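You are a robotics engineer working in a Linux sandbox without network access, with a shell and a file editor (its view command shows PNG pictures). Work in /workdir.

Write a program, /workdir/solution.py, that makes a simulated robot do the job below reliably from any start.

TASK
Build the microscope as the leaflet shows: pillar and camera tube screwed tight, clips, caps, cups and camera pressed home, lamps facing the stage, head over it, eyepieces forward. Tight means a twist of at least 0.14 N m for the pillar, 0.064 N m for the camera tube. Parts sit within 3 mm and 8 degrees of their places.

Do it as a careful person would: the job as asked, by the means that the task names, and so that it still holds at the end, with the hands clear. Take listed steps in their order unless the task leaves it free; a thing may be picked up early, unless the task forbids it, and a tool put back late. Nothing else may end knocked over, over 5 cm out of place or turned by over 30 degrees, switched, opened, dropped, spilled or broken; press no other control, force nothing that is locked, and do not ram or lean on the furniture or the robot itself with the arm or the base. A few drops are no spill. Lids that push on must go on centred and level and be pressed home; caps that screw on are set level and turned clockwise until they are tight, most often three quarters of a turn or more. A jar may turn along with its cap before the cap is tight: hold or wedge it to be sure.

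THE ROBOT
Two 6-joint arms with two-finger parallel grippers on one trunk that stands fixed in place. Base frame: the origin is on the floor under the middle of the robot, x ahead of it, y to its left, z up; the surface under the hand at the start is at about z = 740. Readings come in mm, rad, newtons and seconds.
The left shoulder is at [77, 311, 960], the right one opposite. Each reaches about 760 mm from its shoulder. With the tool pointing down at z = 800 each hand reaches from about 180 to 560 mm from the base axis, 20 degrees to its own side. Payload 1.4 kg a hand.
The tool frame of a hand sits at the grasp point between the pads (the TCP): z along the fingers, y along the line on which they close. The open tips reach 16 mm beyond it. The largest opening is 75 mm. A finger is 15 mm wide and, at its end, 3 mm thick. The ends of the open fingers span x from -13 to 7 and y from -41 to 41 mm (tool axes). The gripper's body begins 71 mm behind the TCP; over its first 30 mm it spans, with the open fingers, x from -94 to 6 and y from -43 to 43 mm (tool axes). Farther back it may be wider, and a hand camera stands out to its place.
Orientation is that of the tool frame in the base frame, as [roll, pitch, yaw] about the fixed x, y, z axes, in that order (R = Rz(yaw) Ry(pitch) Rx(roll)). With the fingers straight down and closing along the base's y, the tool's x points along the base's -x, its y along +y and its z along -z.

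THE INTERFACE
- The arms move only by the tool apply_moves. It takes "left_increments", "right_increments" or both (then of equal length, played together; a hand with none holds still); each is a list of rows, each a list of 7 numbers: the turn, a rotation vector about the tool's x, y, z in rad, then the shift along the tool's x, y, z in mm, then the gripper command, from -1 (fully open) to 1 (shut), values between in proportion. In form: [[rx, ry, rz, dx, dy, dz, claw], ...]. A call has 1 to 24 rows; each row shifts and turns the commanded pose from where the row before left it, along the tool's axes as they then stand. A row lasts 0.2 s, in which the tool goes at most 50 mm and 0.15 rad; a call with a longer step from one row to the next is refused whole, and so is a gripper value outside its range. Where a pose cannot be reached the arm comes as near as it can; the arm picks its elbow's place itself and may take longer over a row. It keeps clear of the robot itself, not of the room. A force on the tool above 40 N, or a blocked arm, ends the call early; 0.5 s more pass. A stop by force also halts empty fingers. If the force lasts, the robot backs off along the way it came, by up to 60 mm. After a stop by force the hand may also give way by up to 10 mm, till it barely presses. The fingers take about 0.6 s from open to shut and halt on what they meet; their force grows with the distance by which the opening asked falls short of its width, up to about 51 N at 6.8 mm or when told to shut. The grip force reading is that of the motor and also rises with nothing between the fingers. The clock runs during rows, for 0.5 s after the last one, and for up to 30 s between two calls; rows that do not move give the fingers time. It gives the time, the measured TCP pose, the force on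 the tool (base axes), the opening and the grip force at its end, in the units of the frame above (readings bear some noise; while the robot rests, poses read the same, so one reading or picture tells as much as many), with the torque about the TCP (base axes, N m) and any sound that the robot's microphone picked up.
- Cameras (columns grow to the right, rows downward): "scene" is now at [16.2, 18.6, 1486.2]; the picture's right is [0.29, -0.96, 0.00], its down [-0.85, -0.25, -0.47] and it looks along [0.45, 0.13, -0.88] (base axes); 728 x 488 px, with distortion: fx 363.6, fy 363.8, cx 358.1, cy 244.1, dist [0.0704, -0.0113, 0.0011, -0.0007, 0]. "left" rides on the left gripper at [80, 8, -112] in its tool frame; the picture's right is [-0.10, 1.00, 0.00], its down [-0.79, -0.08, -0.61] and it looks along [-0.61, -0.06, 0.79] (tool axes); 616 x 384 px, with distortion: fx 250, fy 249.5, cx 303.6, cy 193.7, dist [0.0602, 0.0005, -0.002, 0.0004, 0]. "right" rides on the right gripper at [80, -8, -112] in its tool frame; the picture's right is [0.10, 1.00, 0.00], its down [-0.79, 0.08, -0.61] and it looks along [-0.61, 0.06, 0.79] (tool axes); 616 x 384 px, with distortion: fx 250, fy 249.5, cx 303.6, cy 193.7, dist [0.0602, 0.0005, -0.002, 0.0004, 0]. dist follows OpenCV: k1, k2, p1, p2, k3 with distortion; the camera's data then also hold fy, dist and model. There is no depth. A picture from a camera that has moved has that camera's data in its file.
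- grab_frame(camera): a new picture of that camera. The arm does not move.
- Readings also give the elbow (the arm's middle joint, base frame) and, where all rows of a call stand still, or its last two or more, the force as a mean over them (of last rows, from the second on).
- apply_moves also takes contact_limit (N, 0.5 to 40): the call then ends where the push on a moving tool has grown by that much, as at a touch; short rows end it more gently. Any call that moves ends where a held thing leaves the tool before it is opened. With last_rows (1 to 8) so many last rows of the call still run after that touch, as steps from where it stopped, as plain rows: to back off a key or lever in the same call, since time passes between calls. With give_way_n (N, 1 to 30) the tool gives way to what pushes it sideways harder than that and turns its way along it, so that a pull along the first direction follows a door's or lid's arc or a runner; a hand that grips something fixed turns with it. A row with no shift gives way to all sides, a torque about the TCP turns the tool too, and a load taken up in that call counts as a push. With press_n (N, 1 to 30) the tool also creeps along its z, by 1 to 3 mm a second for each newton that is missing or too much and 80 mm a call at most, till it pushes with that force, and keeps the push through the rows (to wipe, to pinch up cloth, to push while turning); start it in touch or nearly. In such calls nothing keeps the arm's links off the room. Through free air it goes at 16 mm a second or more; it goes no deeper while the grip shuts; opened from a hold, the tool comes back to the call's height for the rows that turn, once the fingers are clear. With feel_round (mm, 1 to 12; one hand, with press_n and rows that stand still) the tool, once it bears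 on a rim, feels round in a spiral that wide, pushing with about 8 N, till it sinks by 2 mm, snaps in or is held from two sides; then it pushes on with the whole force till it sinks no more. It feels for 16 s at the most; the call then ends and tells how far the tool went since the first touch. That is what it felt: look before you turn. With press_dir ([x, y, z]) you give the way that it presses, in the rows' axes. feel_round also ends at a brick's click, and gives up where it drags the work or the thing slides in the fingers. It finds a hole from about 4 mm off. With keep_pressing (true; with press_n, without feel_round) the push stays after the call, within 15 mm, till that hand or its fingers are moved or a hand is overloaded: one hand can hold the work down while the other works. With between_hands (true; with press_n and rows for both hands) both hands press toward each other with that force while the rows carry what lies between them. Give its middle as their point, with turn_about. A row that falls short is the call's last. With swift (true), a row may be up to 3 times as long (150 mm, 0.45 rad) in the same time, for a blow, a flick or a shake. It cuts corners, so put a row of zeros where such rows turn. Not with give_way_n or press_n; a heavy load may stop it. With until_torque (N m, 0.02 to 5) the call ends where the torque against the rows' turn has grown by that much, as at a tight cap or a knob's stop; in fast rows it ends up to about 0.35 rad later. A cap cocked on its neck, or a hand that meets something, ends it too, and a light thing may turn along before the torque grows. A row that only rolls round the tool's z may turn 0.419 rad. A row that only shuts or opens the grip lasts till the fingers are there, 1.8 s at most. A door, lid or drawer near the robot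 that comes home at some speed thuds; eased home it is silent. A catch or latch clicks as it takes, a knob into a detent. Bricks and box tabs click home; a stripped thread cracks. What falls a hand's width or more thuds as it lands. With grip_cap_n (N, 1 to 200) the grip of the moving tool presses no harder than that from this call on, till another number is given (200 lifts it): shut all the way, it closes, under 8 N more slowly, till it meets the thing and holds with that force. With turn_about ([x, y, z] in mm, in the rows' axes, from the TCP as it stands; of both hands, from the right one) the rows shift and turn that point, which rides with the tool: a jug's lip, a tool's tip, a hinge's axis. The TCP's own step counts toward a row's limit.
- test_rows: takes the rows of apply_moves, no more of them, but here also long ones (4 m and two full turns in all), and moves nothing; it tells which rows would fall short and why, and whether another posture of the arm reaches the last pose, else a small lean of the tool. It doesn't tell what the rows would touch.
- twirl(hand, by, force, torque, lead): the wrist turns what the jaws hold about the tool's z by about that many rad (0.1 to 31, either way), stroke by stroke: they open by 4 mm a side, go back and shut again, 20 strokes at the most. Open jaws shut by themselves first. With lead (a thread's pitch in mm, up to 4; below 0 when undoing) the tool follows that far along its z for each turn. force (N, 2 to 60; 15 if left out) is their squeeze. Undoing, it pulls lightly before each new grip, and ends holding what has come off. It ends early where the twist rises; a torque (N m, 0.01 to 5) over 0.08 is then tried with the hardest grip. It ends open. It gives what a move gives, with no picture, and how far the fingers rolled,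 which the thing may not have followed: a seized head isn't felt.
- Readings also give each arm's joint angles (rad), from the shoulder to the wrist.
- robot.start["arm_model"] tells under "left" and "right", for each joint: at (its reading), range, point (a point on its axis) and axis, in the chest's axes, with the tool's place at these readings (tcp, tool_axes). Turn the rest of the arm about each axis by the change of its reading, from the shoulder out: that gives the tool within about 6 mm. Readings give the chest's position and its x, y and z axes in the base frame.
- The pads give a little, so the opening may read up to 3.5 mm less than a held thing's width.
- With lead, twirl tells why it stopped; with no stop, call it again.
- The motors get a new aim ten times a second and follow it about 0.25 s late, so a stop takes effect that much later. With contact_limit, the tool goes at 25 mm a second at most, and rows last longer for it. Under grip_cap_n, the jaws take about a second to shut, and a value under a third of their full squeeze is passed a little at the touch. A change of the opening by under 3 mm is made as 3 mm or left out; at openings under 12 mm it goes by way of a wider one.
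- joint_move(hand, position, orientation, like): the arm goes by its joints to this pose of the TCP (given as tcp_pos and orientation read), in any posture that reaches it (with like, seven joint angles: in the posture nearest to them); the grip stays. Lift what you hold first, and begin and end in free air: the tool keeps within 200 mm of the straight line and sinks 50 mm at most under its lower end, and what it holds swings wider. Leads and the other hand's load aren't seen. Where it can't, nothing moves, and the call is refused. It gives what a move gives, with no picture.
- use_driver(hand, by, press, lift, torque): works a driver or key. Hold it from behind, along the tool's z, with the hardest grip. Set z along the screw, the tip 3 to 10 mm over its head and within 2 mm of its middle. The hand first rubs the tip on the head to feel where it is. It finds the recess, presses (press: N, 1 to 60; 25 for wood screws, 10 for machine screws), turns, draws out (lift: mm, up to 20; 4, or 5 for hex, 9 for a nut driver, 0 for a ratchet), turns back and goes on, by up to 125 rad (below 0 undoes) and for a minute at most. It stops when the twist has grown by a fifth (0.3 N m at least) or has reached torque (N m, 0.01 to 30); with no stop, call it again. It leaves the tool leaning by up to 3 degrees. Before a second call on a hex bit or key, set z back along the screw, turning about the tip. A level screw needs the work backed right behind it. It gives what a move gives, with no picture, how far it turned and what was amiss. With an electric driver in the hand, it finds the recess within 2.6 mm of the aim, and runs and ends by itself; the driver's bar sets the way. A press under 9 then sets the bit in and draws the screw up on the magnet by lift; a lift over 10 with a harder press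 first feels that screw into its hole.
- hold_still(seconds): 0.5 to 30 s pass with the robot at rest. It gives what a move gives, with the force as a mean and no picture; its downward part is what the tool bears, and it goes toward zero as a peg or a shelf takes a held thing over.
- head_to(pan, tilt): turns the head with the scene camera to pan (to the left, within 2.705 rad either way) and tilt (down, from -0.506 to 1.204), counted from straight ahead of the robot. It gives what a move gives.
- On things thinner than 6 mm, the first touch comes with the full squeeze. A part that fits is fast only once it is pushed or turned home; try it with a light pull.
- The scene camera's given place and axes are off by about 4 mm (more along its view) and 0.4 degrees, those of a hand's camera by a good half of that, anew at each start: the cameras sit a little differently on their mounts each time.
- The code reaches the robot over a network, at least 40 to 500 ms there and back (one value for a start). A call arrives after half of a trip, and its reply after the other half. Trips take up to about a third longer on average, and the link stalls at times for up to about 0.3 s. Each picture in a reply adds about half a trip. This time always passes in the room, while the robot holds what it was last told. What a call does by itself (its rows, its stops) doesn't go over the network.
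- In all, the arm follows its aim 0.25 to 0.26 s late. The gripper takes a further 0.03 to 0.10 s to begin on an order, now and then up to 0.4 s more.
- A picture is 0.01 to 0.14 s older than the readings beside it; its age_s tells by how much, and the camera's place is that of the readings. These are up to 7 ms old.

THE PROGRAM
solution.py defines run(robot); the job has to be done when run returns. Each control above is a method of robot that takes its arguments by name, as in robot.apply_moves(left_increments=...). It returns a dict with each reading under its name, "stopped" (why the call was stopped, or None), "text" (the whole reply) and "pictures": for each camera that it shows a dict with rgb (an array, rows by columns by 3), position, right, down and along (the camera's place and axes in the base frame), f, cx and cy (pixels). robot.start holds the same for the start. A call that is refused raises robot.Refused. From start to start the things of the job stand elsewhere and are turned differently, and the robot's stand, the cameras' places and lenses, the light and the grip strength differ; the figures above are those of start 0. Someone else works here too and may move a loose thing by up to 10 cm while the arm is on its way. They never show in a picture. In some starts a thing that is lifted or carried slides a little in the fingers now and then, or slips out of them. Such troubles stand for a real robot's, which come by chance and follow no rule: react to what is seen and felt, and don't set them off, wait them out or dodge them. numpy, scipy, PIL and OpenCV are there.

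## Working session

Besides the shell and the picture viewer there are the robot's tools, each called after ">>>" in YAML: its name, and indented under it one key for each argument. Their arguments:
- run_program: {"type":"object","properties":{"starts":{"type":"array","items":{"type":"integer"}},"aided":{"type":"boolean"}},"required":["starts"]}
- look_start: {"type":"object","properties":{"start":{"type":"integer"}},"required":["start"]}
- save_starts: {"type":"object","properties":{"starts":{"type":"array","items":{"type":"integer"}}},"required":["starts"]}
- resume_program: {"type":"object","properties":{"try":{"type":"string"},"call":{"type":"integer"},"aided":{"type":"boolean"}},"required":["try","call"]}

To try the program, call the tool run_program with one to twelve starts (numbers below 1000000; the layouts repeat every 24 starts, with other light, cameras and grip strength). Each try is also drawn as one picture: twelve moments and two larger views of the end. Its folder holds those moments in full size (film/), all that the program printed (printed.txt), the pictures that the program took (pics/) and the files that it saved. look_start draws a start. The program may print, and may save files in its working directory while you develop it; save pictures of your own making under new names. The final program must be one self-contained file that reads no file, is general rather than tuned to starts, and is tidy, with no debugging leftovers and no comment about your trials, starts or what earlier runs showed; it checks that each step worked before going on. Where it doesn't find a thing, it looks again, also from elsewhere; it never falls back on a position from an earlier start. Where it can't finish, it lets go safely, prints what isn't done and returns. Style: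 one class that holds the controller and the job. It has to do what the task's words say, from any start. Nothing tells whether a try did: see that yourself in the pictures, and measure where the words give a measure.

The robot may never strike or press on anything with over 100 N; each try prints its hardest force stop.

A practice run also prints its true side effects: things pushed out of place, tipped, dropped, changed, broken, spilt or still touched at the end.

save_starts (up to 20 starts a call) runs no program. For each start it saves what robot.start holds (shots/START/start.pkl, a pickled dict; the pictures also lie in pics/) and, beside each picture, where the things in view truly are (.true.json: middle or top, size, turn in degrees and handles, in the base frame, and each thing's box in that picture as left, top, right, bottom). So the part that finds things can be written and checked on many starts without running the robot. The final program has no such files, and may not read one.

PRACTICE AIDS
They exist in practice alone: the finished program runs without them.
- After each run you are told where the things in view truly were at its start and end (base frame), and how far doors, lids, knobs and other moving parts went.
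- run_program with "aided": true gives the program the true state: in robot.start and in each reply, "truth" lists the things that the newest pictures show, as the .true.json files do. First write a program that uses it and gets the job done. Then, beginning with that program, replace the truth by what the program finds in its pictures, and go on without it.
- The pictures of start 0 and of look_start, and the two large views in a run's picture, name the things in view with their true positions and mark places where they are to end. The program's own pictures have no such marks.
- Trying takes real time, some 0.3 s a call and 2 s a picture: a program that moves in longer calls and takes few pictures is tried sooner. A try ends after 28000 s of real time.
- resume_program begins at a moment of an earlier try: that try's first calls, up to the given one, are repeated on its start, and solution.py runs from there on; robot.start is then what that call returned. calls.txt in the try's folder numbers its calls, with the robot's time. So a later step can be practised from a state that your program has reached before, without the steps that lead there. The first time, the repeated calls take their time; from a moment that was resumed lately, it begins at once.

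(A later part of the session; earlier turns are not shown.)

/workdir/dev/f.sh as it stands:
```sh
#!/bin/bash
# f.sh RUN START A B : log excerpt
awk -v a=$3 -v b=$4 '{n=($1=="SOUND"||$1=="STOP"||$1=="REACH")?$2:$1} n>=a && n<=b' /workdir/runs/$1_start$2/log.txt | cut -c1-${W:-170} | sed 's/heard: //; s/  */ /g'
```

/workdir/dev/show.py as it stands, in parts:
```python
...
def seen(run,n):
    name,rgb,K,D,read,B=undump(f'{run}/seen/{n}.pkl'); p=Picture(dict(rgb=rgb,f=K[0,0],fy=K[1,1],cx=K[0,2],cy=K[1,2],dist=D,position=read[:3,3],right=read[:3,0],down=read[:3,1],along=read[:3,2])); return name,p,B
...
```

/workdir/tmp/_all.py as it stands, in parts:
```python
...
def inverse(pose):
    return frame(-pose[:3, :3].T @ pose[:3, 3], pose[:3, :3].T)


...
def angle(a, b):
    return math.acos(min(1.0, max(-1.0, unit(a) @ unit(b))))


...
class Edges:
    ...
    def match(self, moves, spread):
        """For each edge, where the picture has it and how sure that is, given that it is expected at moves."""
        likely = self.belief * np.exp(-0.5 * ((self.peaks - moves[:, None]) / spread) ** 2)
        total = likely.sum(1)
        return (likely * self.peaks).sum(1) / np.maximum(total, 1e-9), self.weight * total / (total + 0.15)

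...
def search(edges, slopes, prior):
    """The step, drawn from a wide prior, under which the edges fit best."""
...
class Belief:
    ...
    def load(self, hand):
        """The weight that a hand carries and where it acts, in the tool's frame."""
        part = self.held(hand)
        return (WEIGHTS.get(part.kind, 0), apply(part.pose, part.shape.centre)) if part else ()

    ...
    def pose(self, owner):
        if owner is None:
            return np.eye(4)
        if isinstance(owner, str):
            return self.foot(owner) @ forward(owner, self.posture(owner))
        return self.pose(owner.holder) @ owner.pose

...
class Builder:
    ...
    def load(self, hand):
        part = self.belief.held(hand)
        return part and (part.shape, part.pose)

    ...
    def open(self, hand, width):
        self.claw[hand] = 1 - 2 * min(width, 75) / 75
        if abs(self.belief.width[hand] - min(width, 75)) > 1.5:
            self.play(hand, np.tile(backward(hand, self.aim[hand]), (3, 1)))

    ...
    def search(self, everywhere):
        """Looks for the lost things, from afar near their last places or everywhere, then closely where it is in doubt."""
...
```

View /workdir/tmp/m.png

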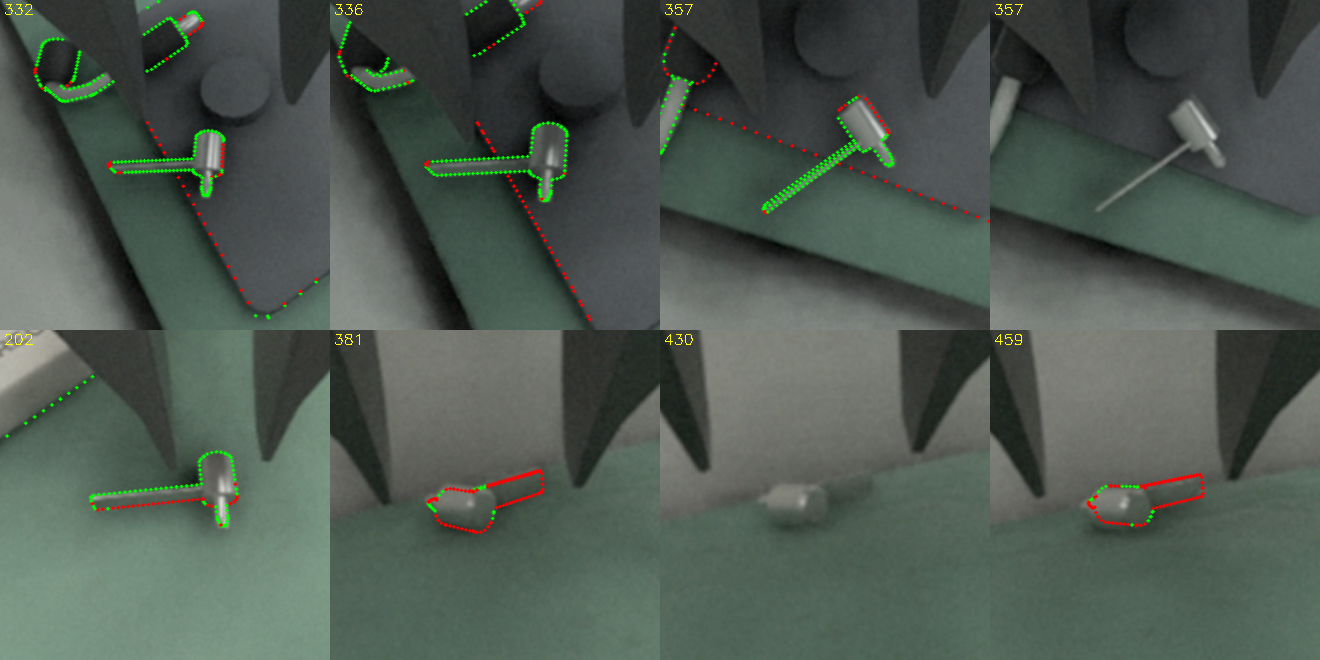

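```bash
cd /workdir/dev; cat > t66.py <<'EOF'
"clip pick-ups from the table: grip type vs outcome"
from show import *
import re
for run in sorted(glob.glob('/workdir/runs/036_start*')):
    L=open(run+'/log.txt').read().split('\n')
    for i,l in enumerate(L):
        w=l.split()
        if w[1:3]!=['plan','clip'] or w[3]=='inf': continue
        nxt=[]
        for x in L[i+1:]:
            if x.split()[1:2] in(['plan'],['room'],['watch'],['SEARCH'],['==']): break
            nxt.append(x)
        rv=[int(x.split()[0]) for x in nxt if re.match(r'\d+ review (left|right)',x)]
        g=[x for x in nxt if re.match(r'\d+ grasp',x)]
        gn=int(g[0].split()[0]) if g else 1e9
        rv=[n for n in rv if n<gn]
        if not rv: continue
        name,p,B=seen(run,rv[-1]); T=B.pose(name); t=min((t for t in B.of('clip') if not t.seat),key=lambda t:np.linalg.norm(B.pose(t)[:3,3]-T[:3,3])); P=B.pose(t); G=inverse(P)@T
        ev=[re.sub(r'~.*','',' '.join(x.split()[1:]))[:46] for x in nxt if re.search('STRAIN|TROUBLE|MOVED|SOUND|down',x)]
        print(run[-7:],w[0],w[3],'legs',l.count('left')+l.count('right'),'at',P[:3,3].round(),'tilt %.0f ax %.0f cl %.0f side %.0f w %.0f'%(angle(T[:3,2],-Z)/DEG,angle(G[:3,2],-Z)/DEG,np.degrees(np.arcsin(abs(G[2,1]))),np.degrees(np.arcsin(abs(T[2,1]))),B.width[name]),'n',gn-rv[-1] if g else '-',g[0].split('clip')[1].split('|')[0] if g else '',' ; '.join(ev))
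EOF
python t66.py | sed 's/  */ /g' | cut -c1-230
```

```text
_start0 192 10.48 legs 1 at [222. 583. 746.] tilt 30 ax 61 cl 20 side 4 w 46 n 20 [-0.7 0.1 -1.1 MOVED clip 0.68 0.70 [-2.0 0.8 1.2|0.4 1.2 -1. ; down [-0.5 3.3 2.0|1.1 0.2 -0.5]
_start0 234 9.24 legs 1 at [284. 209. 745.] tilt 32 ax 60 cl 0 side 2 w 24 n 17 [-0.5 1.1 -1.6 
_start0 327 11.80 legs 2 at [412. 398. 746.] tilt 22 ax 113 cl 0 side 4 w 24 n 14 [3.1 1.4 -1.0 STRAINED (3.00 36.00 0.00 -80.00 5.00 2.00) ; down [-3.5 1.4 -0.2|0.5 0.7 -0.1]
_start0 365 13.47 legs 1 at [277. 211. 746.] tilt 33 ax 62 cl 20 side 5 w 45 n - STRAINED (18.00 9.00 1.00 -78.00 22.00 15.00) ; TROUBLE the left arm stopped: stopped in row 3
_start0 391 15.44 legs 2 at [281. 212. 743.] tilt 18 ax 90 cl 0 side 1 w 46 n 7 [-0.4 -0.2 -0.7 MOVED clip 0.25 0.48 [3.1 -3.0 -1.0|-16.0 -0.0 ; MOVED clip 0.50 0.50 [0.2 -0.1 0.5|8.2 5.8 -3. ; STRAINED (-8.00 53.00 32.00 -54.00 -
_start0 427 1.88 legs 1 at [245. 203. 745.] tilt 37 ax 39 cl 2 side 37 w 24 n 11 [-0.9 0.2 -1.9 TROUBLE the clip is not in the grip
_start0 511 7.92 legs 1 at [240. 207. 746.] tilt 31 ax 60 cl 0 side 2 w 26 n 18 [-0.7 1.9 -1.8 
_start0 667 10.79 legs 1 at [236. 118. 745.] tilt 54 ax 37 cl 0 side 13 w 24 n 10 [-0.3 -1.5 -2.5 STRAINED (-39.00 24.00 22.00 -74.00 32.00 17.0
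_start1 259 5.84 legs 1 at [374. 275. 750.] tilt 27 ax 60 cl 0 side 3 w 25 n 9 [-0.1 -1.3 -2.7 STRAINED (-39.00 46.00 2.00 -40.00 -11.00 -5.0
_start1 442 14.08 legs 2 at [482. 436. 746.] tilt 4 ax 90 cl 90 side 2 w 36 n 6 [-0.6 0.7 -0.5 down [-1.6 0.2 0.1|0.3 0.3 -0.0]
_start1 467 8.39 legs 1 at [286. 1. 746.] tilt 31 ax 61 cl 0 side 4 w 25 n 15 [-0.0 0.5 -1.0 
start12 235 9.60 legs 1 at [690. 429. 745.] tilt 47 ax 45 cl 10 side 4 w 46 n 16 [-0.4 -0.7 -2.0 
start12 491 10.68 legs 2 at [339. 318. 751.] tilt 4 ax 90 cl 0 side 4 w 25 n 8 [-0.0 -0.2 -0.9 down [-1.1 0.0 2.8|0.6 0.5 -0.4]
start12 529 10.69 legs 2 at [278. 188. 746.] tilt 4 ax 90 cl 0 side 4 w 24 n 14 [-0.3 0.1 -0.7 MOVED clip 0.27 0.51 [0.2 -0.9 5.6|-15.3 -21.0 ; down [-3.9 2.6 2.1|0.9 1.1 0.0]
start12 566 10.90 legs 2 at [275. 191. 745.] tilt 2 ax 90 cl 1 side 2 w 25 n 15 [-0.5 0.2 -1.5 down [-0.9 1.0 1.5|0.5 0.7 0.1]
start12 603 8.15 legs 1 at [280. 189. 746.] tilt 27 ax 64 cl 2 side 7 w 24 n - STRAINED (-167.00 61.00 47.00 -104.00 -215.00 ; STRAINED (-160.00 -7.00 78.00 -126.00 -180.00 ; TROUBLE something is in the way at the clip
start12 624 11.57 legs 2 at [281. 189. 746.] tilt 16 ax 105 cl 0 side 4 w 24 n 11 [0.0 0.1 -0.8 down [-0.5 -0.0 2.3|-0.3 0.1 0.3]
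start12 658 7.31 legs 1 at [320. 47. 745.] tilt 46 ax 44 cl 0 side 12 w 24 n 12 [0.6 -0.2 -0.8 
start13 281 11.99 legs 2 at [485. 353. 745.] tilt 3 ax 90 cl 0 side 3 w 25 n 18 [0.8 0.2 -1.5 down [-0.1 0.0 1.4|0.4 0.1 -0.0]
start13 324 8.73 legs 1 at [296. 100. 745.] tilt 31 ax 61 cl 0 side 3 w 24 n 15 [-0.6 -0.2 -0.7 
start13 704 16.23 legs 2 at [479. 579. 745.] tilt 18 ax 90 cl 89 side 0 w 36 n 20 [-0.1 0.3 -0.8 down [-3.7 3.2 -1.0|0.8 0.9 -0.0]
start13 744 9.43 legs 1 at [319. 81. 745.] tilt 32 ax 60 cl 0 side 3 w 25 n 11 [-0.2 0.5 -0.7 MOVED clip 0.61 0.73 [-1.4 -2.4 -2.4|-4.4 -5.4
start16 246 9.24 legs 1 at [431. 333. 750.] tilt 54 ax 37 cl 0 side 3 w 25 n 3 [0.7 0.5 -0.2 
start16 328 12.43 legs 2 at [429. 500. 751.] tilt 9 ax 88 cl 10 side 9 w 46 n - STRAINED (1.00 49.00 10.00 -19.00 -15.00 0.00) ; TROUBLE something is in the way at the clip
start16 351 12.49 legs 1 at [429. 500. 751.] tilt 31 ax 62 cl 30 side 5 w 46 n 12 [-0.4 0.2 -1.2 TROUBLE the clip is not in the grip
start17 196 11.25 legs 2 at [333. 155. 745.] tilt 4 ax 90 cl 0 side 3 w 25 n 16 [-2.6 1.8 -2.3 MOVED clip 0.55 0.57 [0.2 -0.8 -1.2|-11.5 -24. ; down [-2.8 1.5 0.3|0.9 1.1 -0.1] ; TROUBLE the clip could not be laid down flat
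start17 254 7.93 legs 1 at [290. 229. 746.] tilt 32 ax 60 cl 0 side 3 w 24 n 11 [0.2 0.6 -0.7 MOVED clip 0.35 0.68 [-0.1 2.7 3.8|-0.1 -13.2 
start17 373 19.30 legs 2 at [622. 604. 745.] tilt 46 ax 56 cl 40 side 2 w 46 n 20 [-1.7 0.6 -2.3 TROUBLE the clip is not in the grip
start17 426 17.30 legs 1 at [634. 600. 745.] tilt 52 ax 51 cl 40 side 3 w 46 n - TROUBLE the clip has been moved
start17 453 19.79 legs 1 at [635. 601. 745.] tilt 52 ax 51 cl 40 side 2 w 46 n 14 [0.6 -0.4 -0.6 TROUBLE the left arm stopped: out of reach
start17 478 22.79 legs 1 at [635. 601. 745.] tilt 52 ax 52 cl 41 side 2 w 46 n - TROUBLE the clip has been moved
start18 302 6.96 legs 1 at [445. 439. 750.] tilt 52 ax 38 cl 0 side 5 w 25 n 7 [0.1 -0.9 -0.2 
start18 397 13.45 legs 2 at [306. 277. 745.] tilt 5 ax 90 cl 90 side 0 w 36 n 8 [-0.5 -0.2 0.4 down [-4.7 1.2 -0.6|0.4 1.2 0.0]
start18 423 7.85 legs 1 at [316. 191. 745.] tilt 31 ax 61 cl 0 side 3 w 25 n 16 [-0.8 0.4 -0.7 MOVED clip 0.12 0.70 [2.0 2.7 2.9|-4.3 -9.3 -0
_start2 249 9.87 legs 1 at [284. -44. 745.] tilt 33 ax 60 cl 0 side 4 w 25 n 16 [-1.5 -0.9 -1.4 
_start2 523 12.60 legs 2 at [446. 114. 745.] tilt 12 ax 105 cl 0 side 3 w 45 n 16 [-0.2 -1.2 -1.1 down [-0.8 1.2 -0.7|0.7 0.3 0.1]
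_start2 559 7.95 legs 1 at [245. -11. 746.] tilt 33 ax 60 cl 0 side 3 w 24 n 11 [-0.2 -0.2 -0.9 MOVED clip 0.53 0.73 [-1.4 2.2 1.3|2.7 -3.0 1.
_start3 267 6.65 legs 1 at [311. 429. 752.] tilt 31 ax 60 cl 0 side 4 w 25 n 11 [-0.3 0.2 -1.4 
_start3 342 12.31 legs 2 at [230. 35. 745.] tilt 3 ax 90 cl 0 side 3 w 46 n 16 [0.3 -0.3 -2.1 MOVED clip 0.32 0.42 [1.4 1.2 -12.5|5.5 -36.4 ; 372 heard: thud thud ; TROUBLE the right arm stopped: stopped in row 
_start3 423 13.59 legs 2 at [ 393. -443. 743.] tilt 24 ax 113 cl 0 side 1 w 45 n 19 [-0.3 -0.1 -1.2 down [-1.0 -0.6 -0.1|-0.1 0.8 -0.1]
_start3 465 8.07 legs 1 at [ 295. -160. 746.] tilt 33 ax 60 cl 0 side 3 w 24 n 16 [0.1 -0.3 -1.1 MOVED clip 0.10 0.65 [0.1 -3.6 0.0|-2.4 -0.8 0 ; down [-3.2 0.8 1.0|-0.2 1.1 -0.1]
_start3 504 9.78 legs 1 at [ 227. -127. 745.] tilt 30 ax 60 cl 0 side 3 w 24 n 11 [-0.2 -0.5 -0.6 MOVED clip 0.11 0.68 [-3.3 1.6 4.2|11.7 -8.2 1
_start6 302 7.56 legs 1 at [286. -41. 745.] tilt 32 ax 60 cl 0 side 3 w 25 n 12 [0.3 -0.3 -0.2 
_start6 372 8.35 legs 1 at [379. 479. 750.] tilt 31 ax 60 cl 0 side 4 w 25 n 11 [-0.5 0.2 -0.6 down [-0.9 0.8 0.9|0.6 0.0 -0.1]
_start6 408 7.49 legs 2 at [343. 3. 745.] tilt 3 ax 90 cl 0 side 3 w 25 n 16 [0.1 1.0 -1.1 down [1.1 0.6 1.4|0.0 0.4 0.2]Traceback (most recent call last):
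  File "/workdir/dev/t66.py", line 18, in <module>
    name,p,B=seen(run,rv[-1]); T=B.pose(name); t=min((t for t in B.of('clip') if not t.seat),key=lambda t:np.linalg.norm(B.pose(t)[:3,3]-T[:3,3])); P=B.pose(t); G=inverse(P)@T
                                 ~~~~~~^^^^^^
  File "/workdir/tmp/_all.py", line 840, in pose
    return self.foot(owner) @ forward(owner, self.posture(owner))
           ~~~~~~~~~^^^^^^^
  File "/workdir/tmp/_all.py", line 815, in foot
    return nudged(frame(shoulder(hand)), self.errors[self.span(hand, FOOT)]) @ frame(-shoulder(hand))
                        ~~~~~~~~^^^^^^
  File "/workdir/tmp/_all.py", line 609, in shoulder
    return np.array([60.0, 300.0 * SIDE[hand], 960.0])
                                   ~~~~^^^^^^
KeyError: 'scene'
```

```bash
cd /workdir/dev; cat t21.py | head -40; cat t60.py | head -30; cat mock.py
```

```text
import os
from lib import *
cv2.setNumThreads(1)
for s in map(int,sys.argv[1:]):
    B=found_belief(s); base=B.of('base')[0]; t0=time.time(); line=[]; done=[base]
    for group in leaflet_steps():
        for i,seat in enumerate(group):
            ps=[t for t in done if t.kind==seat.on]; seat.parent=ps[i%len(ps)]
            c=[t for t in B.of(seat.kind) if t not in done]; c.sort(key=lambda t:t.lost); part=c[0]
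            if part.lost: line.append(seat.kind+' ?')
            else:
                cost,legs=plan(B,part,seat_stops(B,part,seat)); S=B.pose(seat.parent)@seat.pose; near,close,upon=neighbours(B,part)
                if not legs and seat.on in('head','tube','eyepiece'):
                    head=B.of('head')[0]
                    for y in (30,-30,60,-60):
                        head.pose=about_z(head.seat.pose,y*DEG); line.append('y%d %.1f'%(y,plan(B,part,seat_stops(B,part,seat))[0])); head.pose=head.seat.pose
                for t in near if not legs else ():
                    c0,l0=plan(B,t,table_stops(B,t,[B.pose(part)[:3,3]])); line.append('aside %s %.1f'%(t.kind,c0))
                    if l0: t.pose=l0[0].goal; cost,legs=plan(B,part,seat_stops(B,part,seat))
                    if legs: line.append('now %.1f'%cost); break
                def d(l): return l.hand[0].upper()+'%d>%d'%tuple(np.degrees(np.arccos(-p[2,2].clip(-1,1)))+.5 for p in ((part.pose if l is legs[0] else l.start.poses[0])@l.take,l.goal@l.grip))
                if upon or cost>float(os.environ.get('OVER',11)): line.append('%s %s %.0f '%(seat.kind[:4],part.pose[:2,3].round().astype(int),cost)+','.join(map(d,legs))+(' y%d'%round(np.degrees(rotvec(inverse(S)@legs[-1].end.poses[0])[2])) if legs and legs[-1].end.cost else '')+(' UPON %s'%[t.kind for t in upon] if upon else '')+(' near %s'%[t.kind for t in near] if not legs else ''))
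            part.holder,part.pose,part.seat=seat.parent,seat.pose.copy(),seat; done.append(part)
    print('%d (%d,%d) %.0fs: '%(s,*base.pose[:2,3],time.time()-t0)+' | '.join(line),flush=True)
from show import *
def state(st,k=0):
    run=rundir(st); ns=sorted(int(os.path.basename(f)[6:-4]) for f in glob.glob(run+'/state_*.pkl')); return undump(f'{run}/state_{ns[k]}.pkl')[1]
if __name__=='__main__':
  d=state('035_start4'); B=d['belief']; base=B.of('base')[0]; print(base.pose[:3,3])
  for seat in leaflet_steps()[3]:
    seat.parent=base; part=B.of('lamp')[0]; spaces=[Space(B,h,[part],True) for h in SIDE]; print('seat',(B.pose(base)@seat.pose)[:3,3]); g=Grips.of('lamp'); N=len(g.tools)
    for stop in seat_stops(B,part,seat):
        stop.rate(spaces,False); c0=stop.costs.min(); stop.rate(spaces,True); i=stop.costs.argmin()
        y=rotvec(inverse(B.pose(base)@seat.pose)@stop.poses[0])[2]/DEG
        print('%4.0f %.1f %.1f n%d %s'%(y,c0,stop.costs.min(),np.isfinite(stop.costs).sum(),'LR'[i//N]),g.points[i%N],'%.0f'%(angle((stop.poses[0]@g.tools[i%N])[:3,2],-Z)/DEG),end=' | ')
    print()
  d=state('035_start19'); B=d['belief']; print([(t.pose[:3,3].round(),t.pose[2,:3].round(2)) for t in B.of('clip')],B.mat)
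  T=pickle.load(open(rundir('035_start19')+'/truth.pkl','rb')); print({(tuple(x['centre']),x['tilt']) for k in sorted(T)[:25] for x in T[k] if 'clip' in x['name']})
"mock.py RUN state: runs the job from a saved state in a perfect kinematic world (smoke test of code paths)"
from show import *
import traceback
run=rundir(sys.argv[1]); n,d=undump(f'{run}/state_{sys.argv[2]}.pkl')
start=pickle.load(open('/workdir/shots/0/start.pkl','rb'))
class Mock:
    class Refused(Exception): pass
    def __init__(s,reads): s.start=dict(start); s.q=dict(reads); s.w={h:75. for h in SIDE}; s.n=0; s.start=s.reply()
    def reply(s):
        r=dict(start); r.update(stopped=None,text=''); s.n+=1
        for h in SIDE:
            q=s.q[h]*np.where([1,0,0,0,1,1],-SIDE[h],1); T=forward(h,s.q[h])
            r[h+'_joint angles']=[q[0],q[1],0,q[2],q[3],q[4]+math.pi/2,q[5]]; r[h+'_tcp_pos']=T[:3,3]; r[h+'_orientation']=Rotation.from_matrix(T[:3,:3]).as_euler('xyz'); r[h+'_width']=s.w[h]
            r[h+'_wrist_torque']=np.zeros(3); r[h+'_wrist_force']=np.zeros(3)
        return r
    def apply_moves(s,**k):
        for h in SIDE:
            if h+'_increments' in k:
                T=b.aim[h]
                for row in k[h+'_increments']: T=T@frame(row[3:6],rot(np.array(row[:3])))
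                q=backward(h,T); lag=q-b.lead(h,q)-b.belief.push[h]*(1/STIFFNESS+b.belief.errors[b.belief.span(h,FLEX)])-s.q[h]; f=b.friction(h,q); s.q[h]=s.q[h]+lag-np.clip(lag,-f,f)
                s.w[h]=(1-row[6])*37.5 if row[6]<1 else (s.want if 'grip_cap_n' in k else s.w[h])
        return s.reply()
    def joint_move(s,**k): return s.reply()
    def grab_frame(s,camera):
        p=dict(start['pictures'][camera])
        if camera in SIDE:
            C=forward(camera,s.q[camera])@inverse(tool_pose(start,camera))@Picture(p).read; p.update(position=C[:3,3],right=C[:3,0],down=C[:3,1],along=C[:3,2])
        return {'pictures':{camera:p}}
Belief.observe=lambda s,name,pic,thing,least=0,extra=None: 0.8 if extra is None else (0.8,50,np.zeros(6))
class M(Builder):
    def note(s,*w):
        if w[0] in os.environ.get('SAY','TROUBLE,TROUBLE in recovery,plan,stroke,inspected,bedded,room').split(','): print(s.robot.n,*w,flush=True)
    def spy(s,*a): return ''
    spy_on=spy
    def survey(s): pass
    def push(s,*a): super().push(*a); return 0
    def is_in(s,*a): super().is_in(*a); return True
    def twist(s,*a): return -1
    def grasp(s,part,leg,squeeze=None): s.robot.want=leg.width-1; return super().grasp(part,leg,squeeze)
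    def press(s,seat,push): push(np.array([3.,3])); s.snapped=seat.fast=True
b=M(Mock(d['belief'].read)); b.__dict__.update({k:v for k,v in d.items() if k in('belief','steps','gripped')}); b.take(b.robot.start); b.aim={h:forward(h,b.belief.read[h]) for h in SIDE}
for st in b.steps:
    for seat in st: seat.flaw='x'
if len(sys.argv)>3: exec(sys.argv[3])
t0=time.time(); b.work(); print('calls',b.robot.n,'cpu',time.time()-t0)
```

```bash
cd /workdir/dev; python - <<'EOF'
import pickle,glob,numpy as np
for st in (17,16,6):
    T=pickle.load(open(f'/workdir/runs/036_start{st}/truth.pkl','rb')); last=None
    print(st)
    seen=[]
    for n in sorted(T):
        for x in T[n]:
            if x['name'].endswith('clip' if st!=6 else 'cap'):
                c=np.array(x['centre'])
                if x['centre'][2]<760 or st==6:
                    if not any(np.linalg.norm(c-s)<6 for s in seen): seen.append(c); print('  ',n,c,x['yaw'],x['tilt'])
EOF
```

```text
17
   3 [623. 607. 745.] 17.0 90
   3 [335. 167. 745.] 49.0 90
   232 [295. 226. 745.] -1.0 90
   407 [635. 605. 745.] 23.0 90
   481 [709. 614. 745.] 133.0 90
16
   3 [421. 323. 750.] -121.0 90
   3 [444. 513. 748.] 53.0 90
   375 [445. 521. 747.] 62.0 90
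6
   3 [ 454. -111.  748.] 34.0 0
   1010 [ 452. -110.  769.] 33.0 1
   1013 [605.  40. 950.] 53.0 0
   1016 [605.  41. 939.] 53.0 1
   1025 [611.  40. 936.] 53.0 1
   1103 [657.  14. 748.] 107.0 180
```

```bash
cd /workdir; dev/f.sh 036 6 995 1137 | grep -v -E "held|review"| head -70
```

```text
1008 grasp cap [0.5 -1.3 -0.1|-0.2 -0.0 0.1] 24.60 26.00
1017 MOVED cap 0.68 0.76 [-2.1 -2.4 -1.3|-0.1 -1.9 -0.0] ~[-0.1 1.1 -0.1] t0/0 y-80.0 z849.0
1017 watch (None 0.84) (None None) [ 0.4 -2.1 9.6] ~[-2.2 -1.2 -0.7] t1/1 y53.0 z939.0
1019 poised [0. 0.] [0.1 -0.2 -0.5|-0.2 -0.0 0.1]
1023 dipped 7.20 [1.2 2.7 6. ]
1024 push 3 [1.7 3.5 5. ] [ 2.1 -0.8 4.5]
1026 watch (None None) (None None) [1.8 3.8 5.5] ~[-2.1 -1.1 -1.8] t1/1 y53.0 z936.0
1027 push 1 [1. 3.8 5.5] [ 3.1 -1.2 4. ]
1035 poised [0. 0.] [0.1 -0.4 2.9|0.1 0.2 0.1]
1039 dipped 7.20 [1.2 2.7 6.2]
1040 push 3 [1.3 3.4 7. ] [-2.9 0. 3.2]
1041 push 1 [1. 3. 6.3] [-1.7 0.6 1.5]
1046 watch (None None) (None None) [ 0.5 1.4 10.7] ~[-2.6 -2. -0.6] t0/2 y53.0 z940.0
1056 poised [0. 0.] [0.1 -0.4 1.2|-0.3 0.1 -0.2]
1060 dipped 7.20 [0.8 2.2 6.6]
1061 push 3 [1.2 2.8 6.7] [ 5.2 -2.3 7.6]
1062 push 1 [1.2 2.3 4.1] [-2.5 1. 2. ]
1066 poised [ 0. -0.3] [-0.2 -0.4 0.5|-0.2 0.2 -0.2]
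1070 dipped 7.20 [0.6 1.9 6.2]
1071 push 3 [1.3 2.3 6.4] [2. 0.1 4.4]
1072 push 1 [0.7 2. 5.6] [-3.9 2.1 -0.4]
1078 watch (None None) (None None) [ 0.1 2. 11.3] ~[-2.1 -2.6 -1. ] t1/1 y53.0 z941.0
1079 poised [0. 0.] [-0.6 -0.1 0.0|-0.0 0.2 -0.2]
1083 dipped 7.20 [0.7 1.9 6.4]
1084 push 3 [0.8 2.7 4.1] [ 2.4 -1.4 5.9]
1086 watch (None None) (None None) [1.5 2.7 5.1] ~[-2.3 -3. -2.3] t0/1 y53.0 z936.0
1088 push 6.00 [1.6 3.9 5.8] [0.7 0. 7.4]
1089 push 9.00 [1.8 4.1 5.1] [-3.4 1.7 8.2]
1090 push 12.00 [2.4 5.3 4.6] [-4.6 1.6 7.9]
1091 push 15.00 [2.7 5.9 5. ] [-6.4 4.8 5.7]
1092 push 18.00 [4.5 9.3 3.9] [ 3.4 -1.5 9.4]
1093 push 21.00 [ 7.8 12.1 -11.6] [-2.7 -0.3 2. ]
1094 push 4 [ 8.7 12.5 -11.6] [ 3.5 -2.2 0.2]
 SOUND 1095 thud thud
 REACH 1095 ["left hand out of reach, approached as far as the arm can: row 1 (row 1: the arm can't take that pose from this posture; short by 0.0 mm and 0.087 rad)"]
1095 TROUBLE the left arm stopped: out of reach
1098 stamp right 60.00
1105 stamped 3 [0.2 -0.4 -8.3|-0.3 0.6 0.0] [-2.6 -2.2 2.4]
1106 stamped 6.00 [1.3 0.2 -8.8|-0.1 0.0 0.1] [-1.9 -1.6 4.5]
1107 stamped 4 [0.7 -0.2 -9.9|-0.3 0.5 0.1] [-6.1 -4.5 -1.5]
1109 confirm cap None [0. 0. 1.5] tilt 0.00 yaw 0.00 ~[-0.1 0. -0.1] t0/0 y-80.0 z849.0
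1111 confirm cap None [ 0. -0. 1.5] tilt 0.00 yaw 0.00 ~[-0.1 -0. -0.1] t0/0 y-80.0 z849.0
1114 confirm cap 0.13 [-0. 0. 1.5] tilt 0.00 yaw 0.00 ~[ 0. -0. -0.1] t0/0 y-80.0 z849.0
1114 TROUBLE the cap does not sit in its place
1116 SEARCH False (cap)
1128 find cap 1.15 1.18 True False
1136 find cap 1.15 1.29 True True
1136 SEARCHED () MB 291
1136 == SAVED search clock 2187 cpu 191 real 2502
1136 plan cap inf ()
1136 TROUBLE no hand reaches the cap and its seat
1136 plan cap inf ()
1136 TROUBLE no hand reaches the cap and its seat
1136 plan cap inf ()
1136 TROUBLE no hand reaches the cap and its seat
1136 plan cap inf ()
1136 TROUBLE no hand reaches the cap and its seat
1136 plan cap inf ()
1136 TROUBLE no hand reaches the cap and its seat
1136 plan cap inf ()
1136 TROUBLE no hand reaches the cap and its seat
1136 == FAILED cap no hand reaches the cap and its seat
1136 == SAVED cap clock 2187 cpu 193 real 2503
1136 plan head 8.58 ((right 58.96) (right 67.61))
```

```bash
cd /workdir; dev/f.sh 036 0 1141 1200 | grep -v -E "held|review" | head -50; grep -h -A1 "DONE arm" runs/036_start*/log.txt | wc -l; for s in 0 1 2 3 6 7 8 12 13 16 17 18; do awk '/plan cap/{p=1} p&&/dipped/{d++} p&&/stamp /{s++} p&&/push/{f=$3>f?$3:f} /DONE cap|FAILED cap/{print FILENAME,d,s,f; exit}' runs/036_start$s/log.txt; done
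```

```text
1141 confirm arm 0.69 [0. 0.2 0.6] tilt 0.52 yaw -0.16 ~[ 0.4 0.6 -0.4] t0/0 y-97.0 z849.0
1141 == DONE arm 
1141 == SAVED arm clock 2227 cpu 258 real 2475
1141 plan cap 1.56 ((left 44.97))
1155 grasp cap [-0.1 -0.1 -0.2|0.4 0.4 0.1] 24.80 26.00
1165 MOVED cap 0.74 0.74 [-3.1 7.3 -2.1|2.3 4.3 -0.0] ~[ 0.4 0.6 -0.3] t0/0 y-97.0 z849.0
1165 watch (None 0.81) (None 0.63) [-9.1 -4.1 8.4] ~[-0.8 6.7 -2.1] t6/1 y44.0 z939.0
1171 poised [0. 0.] [-0.1 0.5 0.1|0.2 0.4 0.3]
1175 dipped 7.20 [0.3 0.8 4.3]
1176 push 3 [0.7 2.2 4.8] [-1. 0.4 5. ]
1178 watch (None 0.74) (None 0.61) [0.5 2.4 5.6] ~[-0.2 5.4 -2.9] t1/5 y44.0 z937.0
1182 push 6.00 [0.4 3.7 6.7] [-2.7 1.5 6.3]
1183 push 9.00 [0.6 4.3 5.9] [-3.9 1.7 7.9]
1184 push 12.00 [0.5 5.2 6.4] [-1.2 0.4 8.5]
1185 push 15.00 [1.4 6.3 4.6] [-3.6 0.8 8. ]
1186 push 18.00 [2.1 8.2 3.2] [-2.8 1.4 7.4]
1187 push 21.00 [ 3.6 11.9 -8.3] [ 3.7 -1. 0.2]
1188 push 4 [ 3.1 11.7 -9.1] [ 1.9 -1.2 -1.2]
1191 confirm cap None [ 0. -0. 1.5] tilt 0.00 yaw 0.00 ~[ 0.4 0.6 -0.3] t0/0 y-97.0 z849.0
1194 confirm cap None [0. 0. 1.5] tilt 0.00 yaw 0.00 ~[ 0.4 0.6 -0.3] t0/0 y-97.0 z849.0
1196 confirm cap 0.09 [0. 0. 1.5] tilt 0.00 yaw 0.00 ~[ 0.4 0.6 -0.3] t0/0 y-97.0 z849.0
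1196 TROUBLE the cap does not sit in its place
1197 SEARCH False (cap)
35
runs/036_start0/log.txt 2  21.00
runs/036_start1/log.txt 3  9.00
runs/036_start2/log.txt 1  9.00
runs/036_start3/log.txt 1  9.00
runs/036_start6/log.txt 5 1 21.00
runs/036_start7/log.txt 1  9.00
runs/036_start8/log.txt 1  12.00
runs/036_start12/log.txt 1  9.00
runs/036_start13/log.txt 1  9.00
runs/036_start16/log.txt 1  9.00
runs/036_start17/log.txt 1  9.00
runs/036_start18/log.txt 1  9.00
```

```bash
cd /workdir; cat > dev/t67.py <<'EOF'
import glob,re,sys,numpy as np
from collections import defaultdict
mv=defaultdict(list); pr=defaultdict(list)
for run in sorted(glob.glob('/workdir/runs/%s_start*'%sys.argv[1])):
    L=open(run+'/log.txt').read().split('\n'); kind=None; seq=[]
    for i,l in enumerate(L):
        w=l.split()
        if w[1:2]==['plan']: kind=w[2]
        if w[1:2]==['MOVED']:
            nx=next((x for x in L[i+1:i+4] if re.search('watch|review',x)),''); e=re.search(r'~(\[.*?\])',nx)
            if 'watch' in nx and w[2] not in('clip',): mv[w[2]].append('%s:%s %s>%s %s err%s'%(run.split('start')[-1],w[0],w[3],w[4],re.search(r'\[.*?\]',l)[0],re.sub(' +',' ',e[1]) if e else ''))
        if w[1:2]==['dipped']: seq=[]
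        if w[1:2]==['push']:
            o=np.array(re.search(r'\[(.*?)\]',l)[1].split(),float); f=float(w[2])
            if f==4 and any(a>=6 for a,_ in seq) :
                pr[kind].append((snap,run.split('start')[-1],seq)); seq=[]
            else: seq.append((f,o)); 
            if f==3: snap=False
        if w[:1]==['SOUND'] and 'snap' in l: snap=True
for k in mv: print(k); print('\n'.join('  '+x for x in mv[k]))
for k in pr:
    print(k)
    for F in (3,6,9,12):
        a=np.array([[np.hypot(*o[:2]),o[2]] for s,_,q in pr[k] if s for f,o in q if f==F])
        if len(a): print('  ok',F,len(a),'aside',np.percentile(a[:,0],[50,90,100]).round(1),'z',np.percentile(a[:,1],[0,10,50,90,100]).round(1))
    for s,st,q in pr[k]:
        if not s: print('  BAD',st,' '.join('%d:%.1f/%.1f'%(f,np.hypot(*o[:2]),o[2]) for f,o in q))
EOF
python dev/t67.py '03[56]'
```

```text
plate
  10:146 0.66>0.81 [-2.5 2.5 -1.3|-3.2 -4.4 -0.0] err[-0.7 1.7 -2.4]
  11:153 0.68>0.83 [-1.8 0.7 -1.3|-1.7 -4.2 0.0] err[-0.8 -0.2 -1.8]
  14:155 0.68>0.82 [-1.4 1.3 -1.6|-3.2 -4.3 -0.1] err[-0.9 0.6 -1.4]
  15:150 0.66>0.82 [-1.9 1.0 -1.1|-1.5 -4.1 -0.0] err[-1.3 0.9 -1.7]
  19:231 0.66>0.80 [-0.4 3.2 -0.5|-3.2 -0.2 -0.1] err[ 0.1 2.5 -1.1]
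  22:220 0.68>0.84 [-0.9 0.6 -1.3|-1.9 -3.2 0.0] err[-0. -0.3 -1.4]
  23:145 0.69>0.84 [-1.9 3.5 -0.2|-3.0 -1.5 -0.1] err[-1.2 3.7 -0.8]
  5:148 0.68>0.82 [-2.1 0.3 -1.4|0.1 -3.6 -0.1] err[-1.6 -0.1 -2.2]
  9:166 0.72>0.85 [-1.2 0.8 -1.1|-1.9 -3.2 -0.1] err[-0.9 1.3 -1.8]
  2:182 0.75>0.75 [-1.4 1.6 -0.6|-2.8 -2.4 -0.1] err[-0.4 0. -2.5]
  6:242 0.69>0.71 [0.2 -2.0 -1.1|3.9 0.9 -0.3] err[ 0.4 -2.8 -1.6]
  7:219 0.65>0.66 [0.2 0.8 -2.5|1.9 -1.6 -0.1] err[-0.6 0.7 -1.2]
  8:249 0.62>0.65 [0.2 -0.7 -2.0|4.7 0.7 -0.6] err[-0.4 0.2 -1.8]
cap
  0:1165 0.74>0.74 [-3.1 7.3 -2.1|2.3 4.3 -0.0] err[-0.8 6.7 -2.1]
  6:1017 0.68>0.76 [-2.1 -2.4 -1.3|-0.1 -1.9 -0.0] err[-2.2 -1.2 -0.7]
eyepiece
  1:1318 0.50>0.66 [-0.2 -4.8 0.3|2.6 -0.2 1.6] err[-0.6 -2.1 1.5]
  12:1697 0.53>0.56 [-1.1 -4.7 0.0|3.7 -1.0 2.1] err[-0.1 -0.3 0.6]
  16:1595 0.68>0.69 [-0.3 -2.8 -0.8|3.0 -1.3 1.6] err[-0.1 -2.7 1.1]
  17:1331 0.69>0.71 [-0.4 -1.8 -0.1|0.8 -0.9 0.5] err[-0.8 0. 1.3]
  17:1365 0.59>0.69 [-1.9 -2.4 0.1|0.8 -0.9 0.6] err[-1.7 0.1 0.7]
  18:1460 0.42>0.59 [-1.6 -5.4 -0.4|2.1 -1.2 1.2] err[-0.4 -2.8 0.4]
  18:1502 0.49>0.64 [-2.9 -3.1 -0.3|1.0 -1.1 0.5] err[ 0.2 -1.5 0.2]
  3:1528 0.43>0.52 [-2.9 -0.9 3.0|10.9 -0.0 6.8] err[-0.5 3.6 1.3]
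  3:1547 0.56>0.56 [3.1 4.9 -3.6|-11.1 0.7 -6.6] err[ 2.5 8.5 -3. ]
  3:1692 0.59>0.61 [-3.6 -3.5 -1.3|1.5 -2.5 1.2] err[-0.7 -0.2 0.8]
  7:1679 0.51>0.56 [-0.7 -0.5 0.0|-0.5 -0.1 -0.3] err[-0.4 -0.2 1.2]
  7:1750 0.70>0.74 [-3.6 -0.2 0.4|-0.0 -1.5 0.1] err[ 0.8 -0.4 2. ]
  8:2088 0.52>0.62 [-0.5 -0.4 -0.1|0.9 -0.4 0.5] err[0. 0.1 1.6]
base
  13:893 0.31>0.57 [7.1 10.0 1.6|0.2 -0.3 -1.4] err[-9.1 7.3 -0.9]
  13:1143 0.39>0.60 [-6.2 -2.0 0.8|0.0 -0.7 0.5] err[-0.9 -0. -0. ]
head
  16:1205 0.62>0.63 [-0.1 -0.0 0.0|0.0 0.1 -0.0] err[-0.8 -0.7 2.3]
cup
  18:1808 0.52>0.60 [-0.5 -1.2 0.1|5.2 5.4 2.4] err[-0.8 -1.4 0.9]
  2:1550 0.68>0.72 [-0.6 -2.2 0.2|-4.8 4.4 -2.9] err[ 4.9 296. 224. ]
  6:1676 0.74>0.75 [0.4 0.5 -0.1|2.6 4.1 1.7] err[-0.1 -0.8 1.5]
  7:1833 0.64>0.74 [-0.9 -1.9 -0.1|-4.0 1.5 -2.4] err[-0.7 -1. 0.4]
arm
  6:968 0.48>0.48 [0.2 -0.1 -0.3|0.3 0.3 0.2] err[-0.1 1.9 2.5]
sleeve
  8:1396 0.73>0.74 [-0.1 0.1 -2.3|-0.1 -0.8 -0.0] err[1.7 0.7 1. ]
clip
  ok 3 41 aside [1.1 1.7 2.3] z [-0.3  0.6  1.5  3.   5.3]
  ok 6 41 aside [1.  1.7 2.1] z [-0.5 -0.1  0.6  1.7  4.2]
  ok 9 41 aside [1.3 2.3 2.6] z [-1.5 -0.4  0.7  1.6  3.9]
  ok 12 40 aside [1.6 2.6 3.1] z [-1.8 -1.2  0.5  1.9  4.6]
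  BAD 10 3:0.8/2.3 6:0.5/1.1 9:1.7/0.6 12:2.2/0.1 15:1.4/0.1 18:1.0/0.0 21:1.5/-0.3 24:0.2/0.8
  BAD 21 3:1.9/1.3 6:0.4/-0.0 9:1.3/0.6 12:1.0/0.3 15:1.3/-0.9 18:1.4/-0.8 21:0.7/-0.8 24:1.1/-1.3
  BAD 12 3:0.7/0.8 6:1.4/0.2 9:2.2/-0.8 12:1.8/-0.8 15:2.6/-0.0 18:1.9/-0.1 21:2.2/0.8 24:3.2/0.3
camera
  ok 3 21 aside [0.9 2.5 3.3] z [0.  0.5 1.1 2.  2. ]
  ok 6 21 aside [1.2 2.  3.8] z [-0.1  0.3  1.   2.   2.3]
  ok 9 21 aside [1.6 3.4 5.7] z [-0.9 -0.7  0.7  1.6  4.1]
  ok 12 21 aside [1.7 5.3 6.8] z [-0.9 -0.5  0.1  1.7  4.1]
eyepiece
  BAD 10 3:1.0/14.7 9:1.1/1.6
  BAD 11 3:0.2/14.7 9:0.8/2.4
  BAD 15 3:3.0/14.5 9:2.5/1.6
  BAD 20 3:0.4/14.9 9:1.5/1.5
  BAD 9 3:0.7/14.7 9:1.0/1.9
  BAD 1 3:0.2/11.8 9:3.1/1.3
  BAD 1 3:1.3/12.1 9:0.2/3.2
  BAD 12 3:3.2/12.4 9:1.3/0.8
  BAD 16 3:0.3/16.0 9:0.4/1.2
  BAD 16 3:1.7/13.6 9:1.6/1.7
  BAD 17 3:2.5/11.8 9:1.6/1.6
  BAD 18 3:2.5/11.5 9:3.9/1.9
  BAD 18 3:2.1/11.5 9:2.1/1.5
  BAD 2 3:0.7/13.5 9:1.1/2.3
  BAD 3 3:1.1/13.6 9:1.8/1.9
  BAD 6 3:0.5/13.7 9:1.8/1.7
  BAD 7 3:1.6/12.8 9:3.8/2.4
cup
  ok 3 40 aside [1.4 3.3 4.6] z [0.  0.6 1.4 2.2 2.7]
  ok 6 40 aside [1.4 2.1 4.3] z [-1.4  0.5  1.2  2.   3.2]
  ok 9 40 aside [2.3 3.4 5.9] z [-0.9 -0.5  0.4  1.3  2.7]
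  ok 12 40 aside [3.3 5.4 7.6] z [-2.  -0.7  0.2  1.2  2. ]
  BAD 23 3:1.4/-0.9 6:1.4/-0.3 9:1.6/-1.7 12:3.1/-3.5 15:7.9/-5.6
  BAD 8 3:1.5/1.7 6:1.2/2.5 9:2.0/1.5 12:4.2/1.8 15:5.9/1.4 18:7.3/0.5 21:9.7/0.7 24:11.1/0.8
cap
  ok 3 21 aside [1.1 1.8 2.6] z [-1.1  0.6  1.1  2.6  4.3]
  ok 6 21 aside [1.1 2.3 3.2] z [-0.6  0.4  1.8  2.2  4.4]
  ok 9 21 aside [1.  2.1 3.4] z [-2.  -0.5  0.3  1.4  3. ]
  ok 12 2 aside [1.9 2.7 2.9] z [-0.9 -0.5  1.   2.5  2.9]
  BAD 0 3:2.3/4.8 6:3.7/6.7 9:4.3/5.9 12:5.2/6.4 15:6.5/4.6 18:8.5/3.2 21:12.4/-8.3
  BAD 6 3:2.8/4.1 6:4.2/5.8 9:4.5/5.1 12:5.8/4.6 15:6.5/5.0 18:10.3/3.9 21:14.4/-11.6
arm
  BAD 13 3:1.5/81.9 9:1.7/0.1
  BAD 2 3:1.3/73.6 9:0.8/2.1
```

```bash
cd /workdir; dev/f.sh 036 8 1548 1700 | grep -v -E "find" | head -70
```

```text
1552 grasp cap [0.1 0.1 0.8|0.1 0.3 0.1] 24.80 26.00
1554 review left (0.85) ~[-1.1 -1.4 0.2] t0/0 y162.0 z771.0
1554 held 0.85 24.80
1557 review left (None None) ~[ 1.3 0.6 -0.1] t0/0 y-24.0 z849.0
1557 held None 24.80
1562 watch (None None) (None None) [-0.5 -1.5 10.6] ~[0.6 0.7 0.4] t1/1 y-151.0 z939.0
1564 poised [0. 0.] [-0.3 0.3 -0.9|-0.0 -0.1 0.1]
1565 dipped 7.20 [ 0.2 -0.3 2.8]
1566 push 3 [0.4 0.9 0.8] [ 4.2 -1.8 6.6]
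1568 watch (None None) (None None) [0.4 1.1 1.4] ~[ 1.2 -0. 0.1] t0/0 y-151.0 z930.0
1571 push 6.00 [-0.3 1.7 1.2] [ 0.4 -1.3 9.2]
1572 push 9.00 [-0.4 1.7 0.4] [-6.7 2.1 8.9]
 SOUND 1573 snap snap
1573 push 12.00 [ 0.7 0.6 -0.9] [-7.4 3.1 9.8]
1574 push 4 [1.8 0.4 1.2] [ 2.3 -0.2 2.1]
1577 confirm cap None [0. 0. 0.] tilt 0.00 yaw 0.00 ~[ 0.3 0.6 -0.1] t0/0 y-24.0 z849.0
1579 confirm cap None [ 0. -0. 0.] tilt 0.00 yaw 0.00 ~[ 0.3 0.6 -0.1] t0/0 y-24.0 z849.0
1582 confirm cap 0.86 [0.1 0.4 0.2] tilt 0.43 yaw 0.00 ~[ 0.3 0.6 -0.1] t0/0 y-24.0 z849.0
1582 == DONE cap 
1582 == SAVED cap clock 2811 cpu 271 real 3156
1582 plan head 5.74 ((right 75.59))
1587 review scene (0.71)
1588 review right (0.59) ~[ 1.6 -1.8 -0.4] t0/0 y94.0 z802.0
1590 review right (0.48) ~[ 1.6 -1.8 -0.4] t0/0 y94.0 z802.0
1593 grasp head [1.5 -0.4 0.3|-0.1 -0.1 -0.1] 55.80 56.00
 STOP 1594 stopped in row 9 (right hand): the held thing left the tool; the commanded pose is now the measured one
1594 TROUBLE the right arm stopped: stopped in row 9 (right hand): the held thing left the tool; the commanded pose is now the measured one
1597 SEARCH False (head)
1609 SEARCHED () MB 657
1609 == SAVED search clock 2872 cpu 277 real 3225
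1609 plan head 7.45 ((right 75.63))
1613 review scene (0.72)
1614 review right (0.59) ~[ 1.3 -1.9 -0.4] t0/0 y95.0 z802.0
1616 review right (0.48) ~[ 1.2 -1.8 -0.4] t0/0 y95.0 z802.0
1619 grasp head [1.4 -0.4 1.0|-0.3 -0.1 -0.2] 55.80 56.00
 STOP 1620 stopped in row 12 (right hand): the arm was blocked; the commanded pose is now the measured one
1620 TROUBLE the right arm stopped: stopped in row 12 (right hand): the arm was blocked; the commanded pose is now the measured one
 STOP 1621 stopped in row 9 (right hand): the arm was blocked; the commanded pose is now the measured one
1621 TROUBLE in recovery the right arm stopped: stopped in row 9 (right hand): the arm was blocked; the commanded pose is now the measured one
 STOP 1622 stopped in row 9 (right hand): the arm was blocked; the commanded pose is now the measured one
1622 TROUBLE in recovery the right arm stopped: stopped in row 9 (right hand): the arm was blocked; the commanded pose is now the measured one
 STOP 1623 stopped in row 9 (right hand): the arm was blocked; the commanded pose is now the measured one
1623 TROUBLE in recovery the right arm stopped: stopped in row 9 (right hand): the arm was blocked; the commanded pose is now the measured one
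 STOP 1624 stopped in row 9 (right hand): the arm was blocked; the commanded pose is now the measured one
1624 TROUBLE in recovery the right arm stopped: stopped in row 9 (right hand): the arm was blocked; the commanded pose is now the measured one
1624 plan head 4.24 ((right 90.66))
 SOUND 1627 thud thud
1628 review scene (0.32)
1629 review right (0.07) ~[-42.1 0.5 190.9] t4/61 y73.0 z772.0
1631 review right (0.07) ~[-40.3 0.9 278.2] t31/61 y73.0 z772.0
1631 STRAINED (-1.00 72.00 55.00 92.00 -1.00 3.00)
1632 TROUBLE something is in the way at the head
1636 review scene (0.03)
1637 review right (0.12) ~[-346. -38.7 87.7] t6/61 y73.0 z772.0
1637 held 0.12 69.70
1647 down [3.2 -1.2 5.7|0.1 -1.4 -1.2]
1650 review right (0.07) ~[-354.4 -38. 29.3] t0/61 y73.0 z772.0
1653 plan head 4.35 ((left 66.81))
1657 review scene (0.07)
1658 review left (0.13) ~[-354.4 -38. 29.3] t0/61 y73.0 z772.0
1660 review left (0.11) ~[-354.4 -38. 29.3] t0/61 y73.0 z772.0
1664 STRAINED (17.00 22.00 -38.00 12.00 7.00 15.00)
1666 grasp head [2.2 -2.7 2.2|0.1 -0.3 -0.3] 0.00 56.00
1668 TROUBLE the head is not in the grip
1671 SEARCH False (head)
1692 SEARCHED () MB 657
1692 == SAVED search clock 3046 cpu 288 real 3402
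1692 plan head 9.53 ((right 51.46) (right 83.29))
1697 review scene (0.84)
1698 review right (0.53) ~[ 0.2 -2. -0. ] t62/61 y73.0 z772.0
```

```bash
cd /workdir; dev/f.sh 036 6 1136 1200 | grep -v -E "find" | head -30;  dev/f.sh 036 16 1035 1075 | grep -v -E "find" | head -30; for s in 0 1 2 3 6 7 8 12 13 16 17 18; do grep "plan head" runs/036_start$s/log.txt | cut -d' ' -f4- | tr '\n' ' '; echo " <- $s"; done
```

```text
1136 SEARCHED () MB 291
1136 == SAVED search clock 2187 cpu 191 real 2502
1136 plan cap inf ()
1136 TROUBLE no hand reaches the cap and its seat
1136 plan cap inf ()
1136 TROUBLE no hand reaches the cap and its seat
1136 plan cap inf ()
1136 TROUBLE no hand reaches the cap and its seat
1136 plan cap inf ()
1136 TROUBLE no hand reaches the cap and its seat
1136 plan cap inf ()
1136 TROUBLE no hand reaches the cap and its seat
1136 plan cap inf ()
1136 TROUBLE no hand reaches the cap and its seat
1136 == FAILED cap no hand reaches the cap and its seat
1136 == SAVED cap clock 2187 cpu 193 real 2503
1136 plan head 8.58 ((right 58.96) (right 67.61))
1140 review scene (0.80)
1141 review right (0.52) ~[ 2.2 -1.1 -0. ] t62/61 y82.0 z772.0
1145 review right (0.48) ~[ 2.2 -1.1 0. ] t62/61 y82.0 z772.0
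1148 grasp head [0.7 -0.2 -1.1|-0.1 0.0 0.1] 62.10 58.80
1150 TROUBLE the head is not in the grip
1153 SEARCH False (head)
1164 SEARCHED () MB 294
1164 == SAVED search clock 2249 cpu 200 real 2565
1164 plan head 9.94 ((right 58.96) (right 67.63))
1168 review scene (0.81)
1169 review right (0.47) ~[ 2.7 -1.3 -0. ] t62/61 y82.0 z772.0
1171 review right (0.42) ~[ 2.7 -1.3 -0. ] t62/61 y82.0 z772.0
1179 grasp head [-0.6 0.8 -0.6|-0.4 0.5 -0.4] 55.90 56.00
1038 review scene (None)
1039 review right (0.62) ~[1.9 0.4 0.5] t90/90 y-136.0 z782.0
1046 review right (0.61) ~[1.8 0.4 0.6] t90/90 y-136.0 z782.0
1051 grasp head [0.4 0.2 -1.8|-0.0 0.0 0.0] 36.00 36.00
 STOP 1052 stopped in row 12 (right hand): the arm was blocked; the commanded pose is now the measured one
1052 TROUBLE the right arm stopped: stopped in row 12 (right hand): the arm was blocked; the commanded pose is now the measured one
1057 review scene (0.21)
1058 review right (0.12) ~[-19.1 26. 65.9] t174/90 y30.0 z786.0
1058 held 0.12 35.80
1059 STRAINED (-0.00 78.00 43.00 -63.00 198.00 0.00)
1064 down [9.5 24.7 55.2|18.1 6.7 -3.8]
1067 review right (0.17) ~[-19.6 13.3 20.3] t178/80 y-111.0 z782.0
1067 TROUBLE in recovery the head has been moved
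1069 SEARCH False (head)
4.08 ((left 60.07))  <- 0
1.37 ((right 30.30))  <- 1
1.18 ((right 30.31))  <- 2
1.36 ((right 30.45))  <- 3
8.58 ((right 58.96) (right 67.61)) 9.94 ((right 58.96) (right 67.63)) 4.29 ((right 75.15))  <- 6
10.52 ((right 58.96) (right 60.26)) 3.94 ((right 60.25))  <- 7
5.74 ((right 75.59)) 7.45 ((right 75.63)) 4.24 ((right 90.66)) 4.35 ((left 66.81)) 9.53 ((right 51.46) (right 83.29)) 4.13 ((right 83.30)) 4.13 ((right 83.33))  <- 8
1.58 ((right 38.07))  <- 12
4.38 ((left 74.80))  <- 13
19.34 ((right 74.87) (left 59.92)) 8.46 ((right 90.42)) 8.47 ((right 75.35)) 8.46 ((right 75.35)) 8.47 ((right 75.36)) 8.42 ((right 75.37))  <- 16
4.09 ((left 59.82))  <- 17
5.47 ((right 52.68))  <- 18
```

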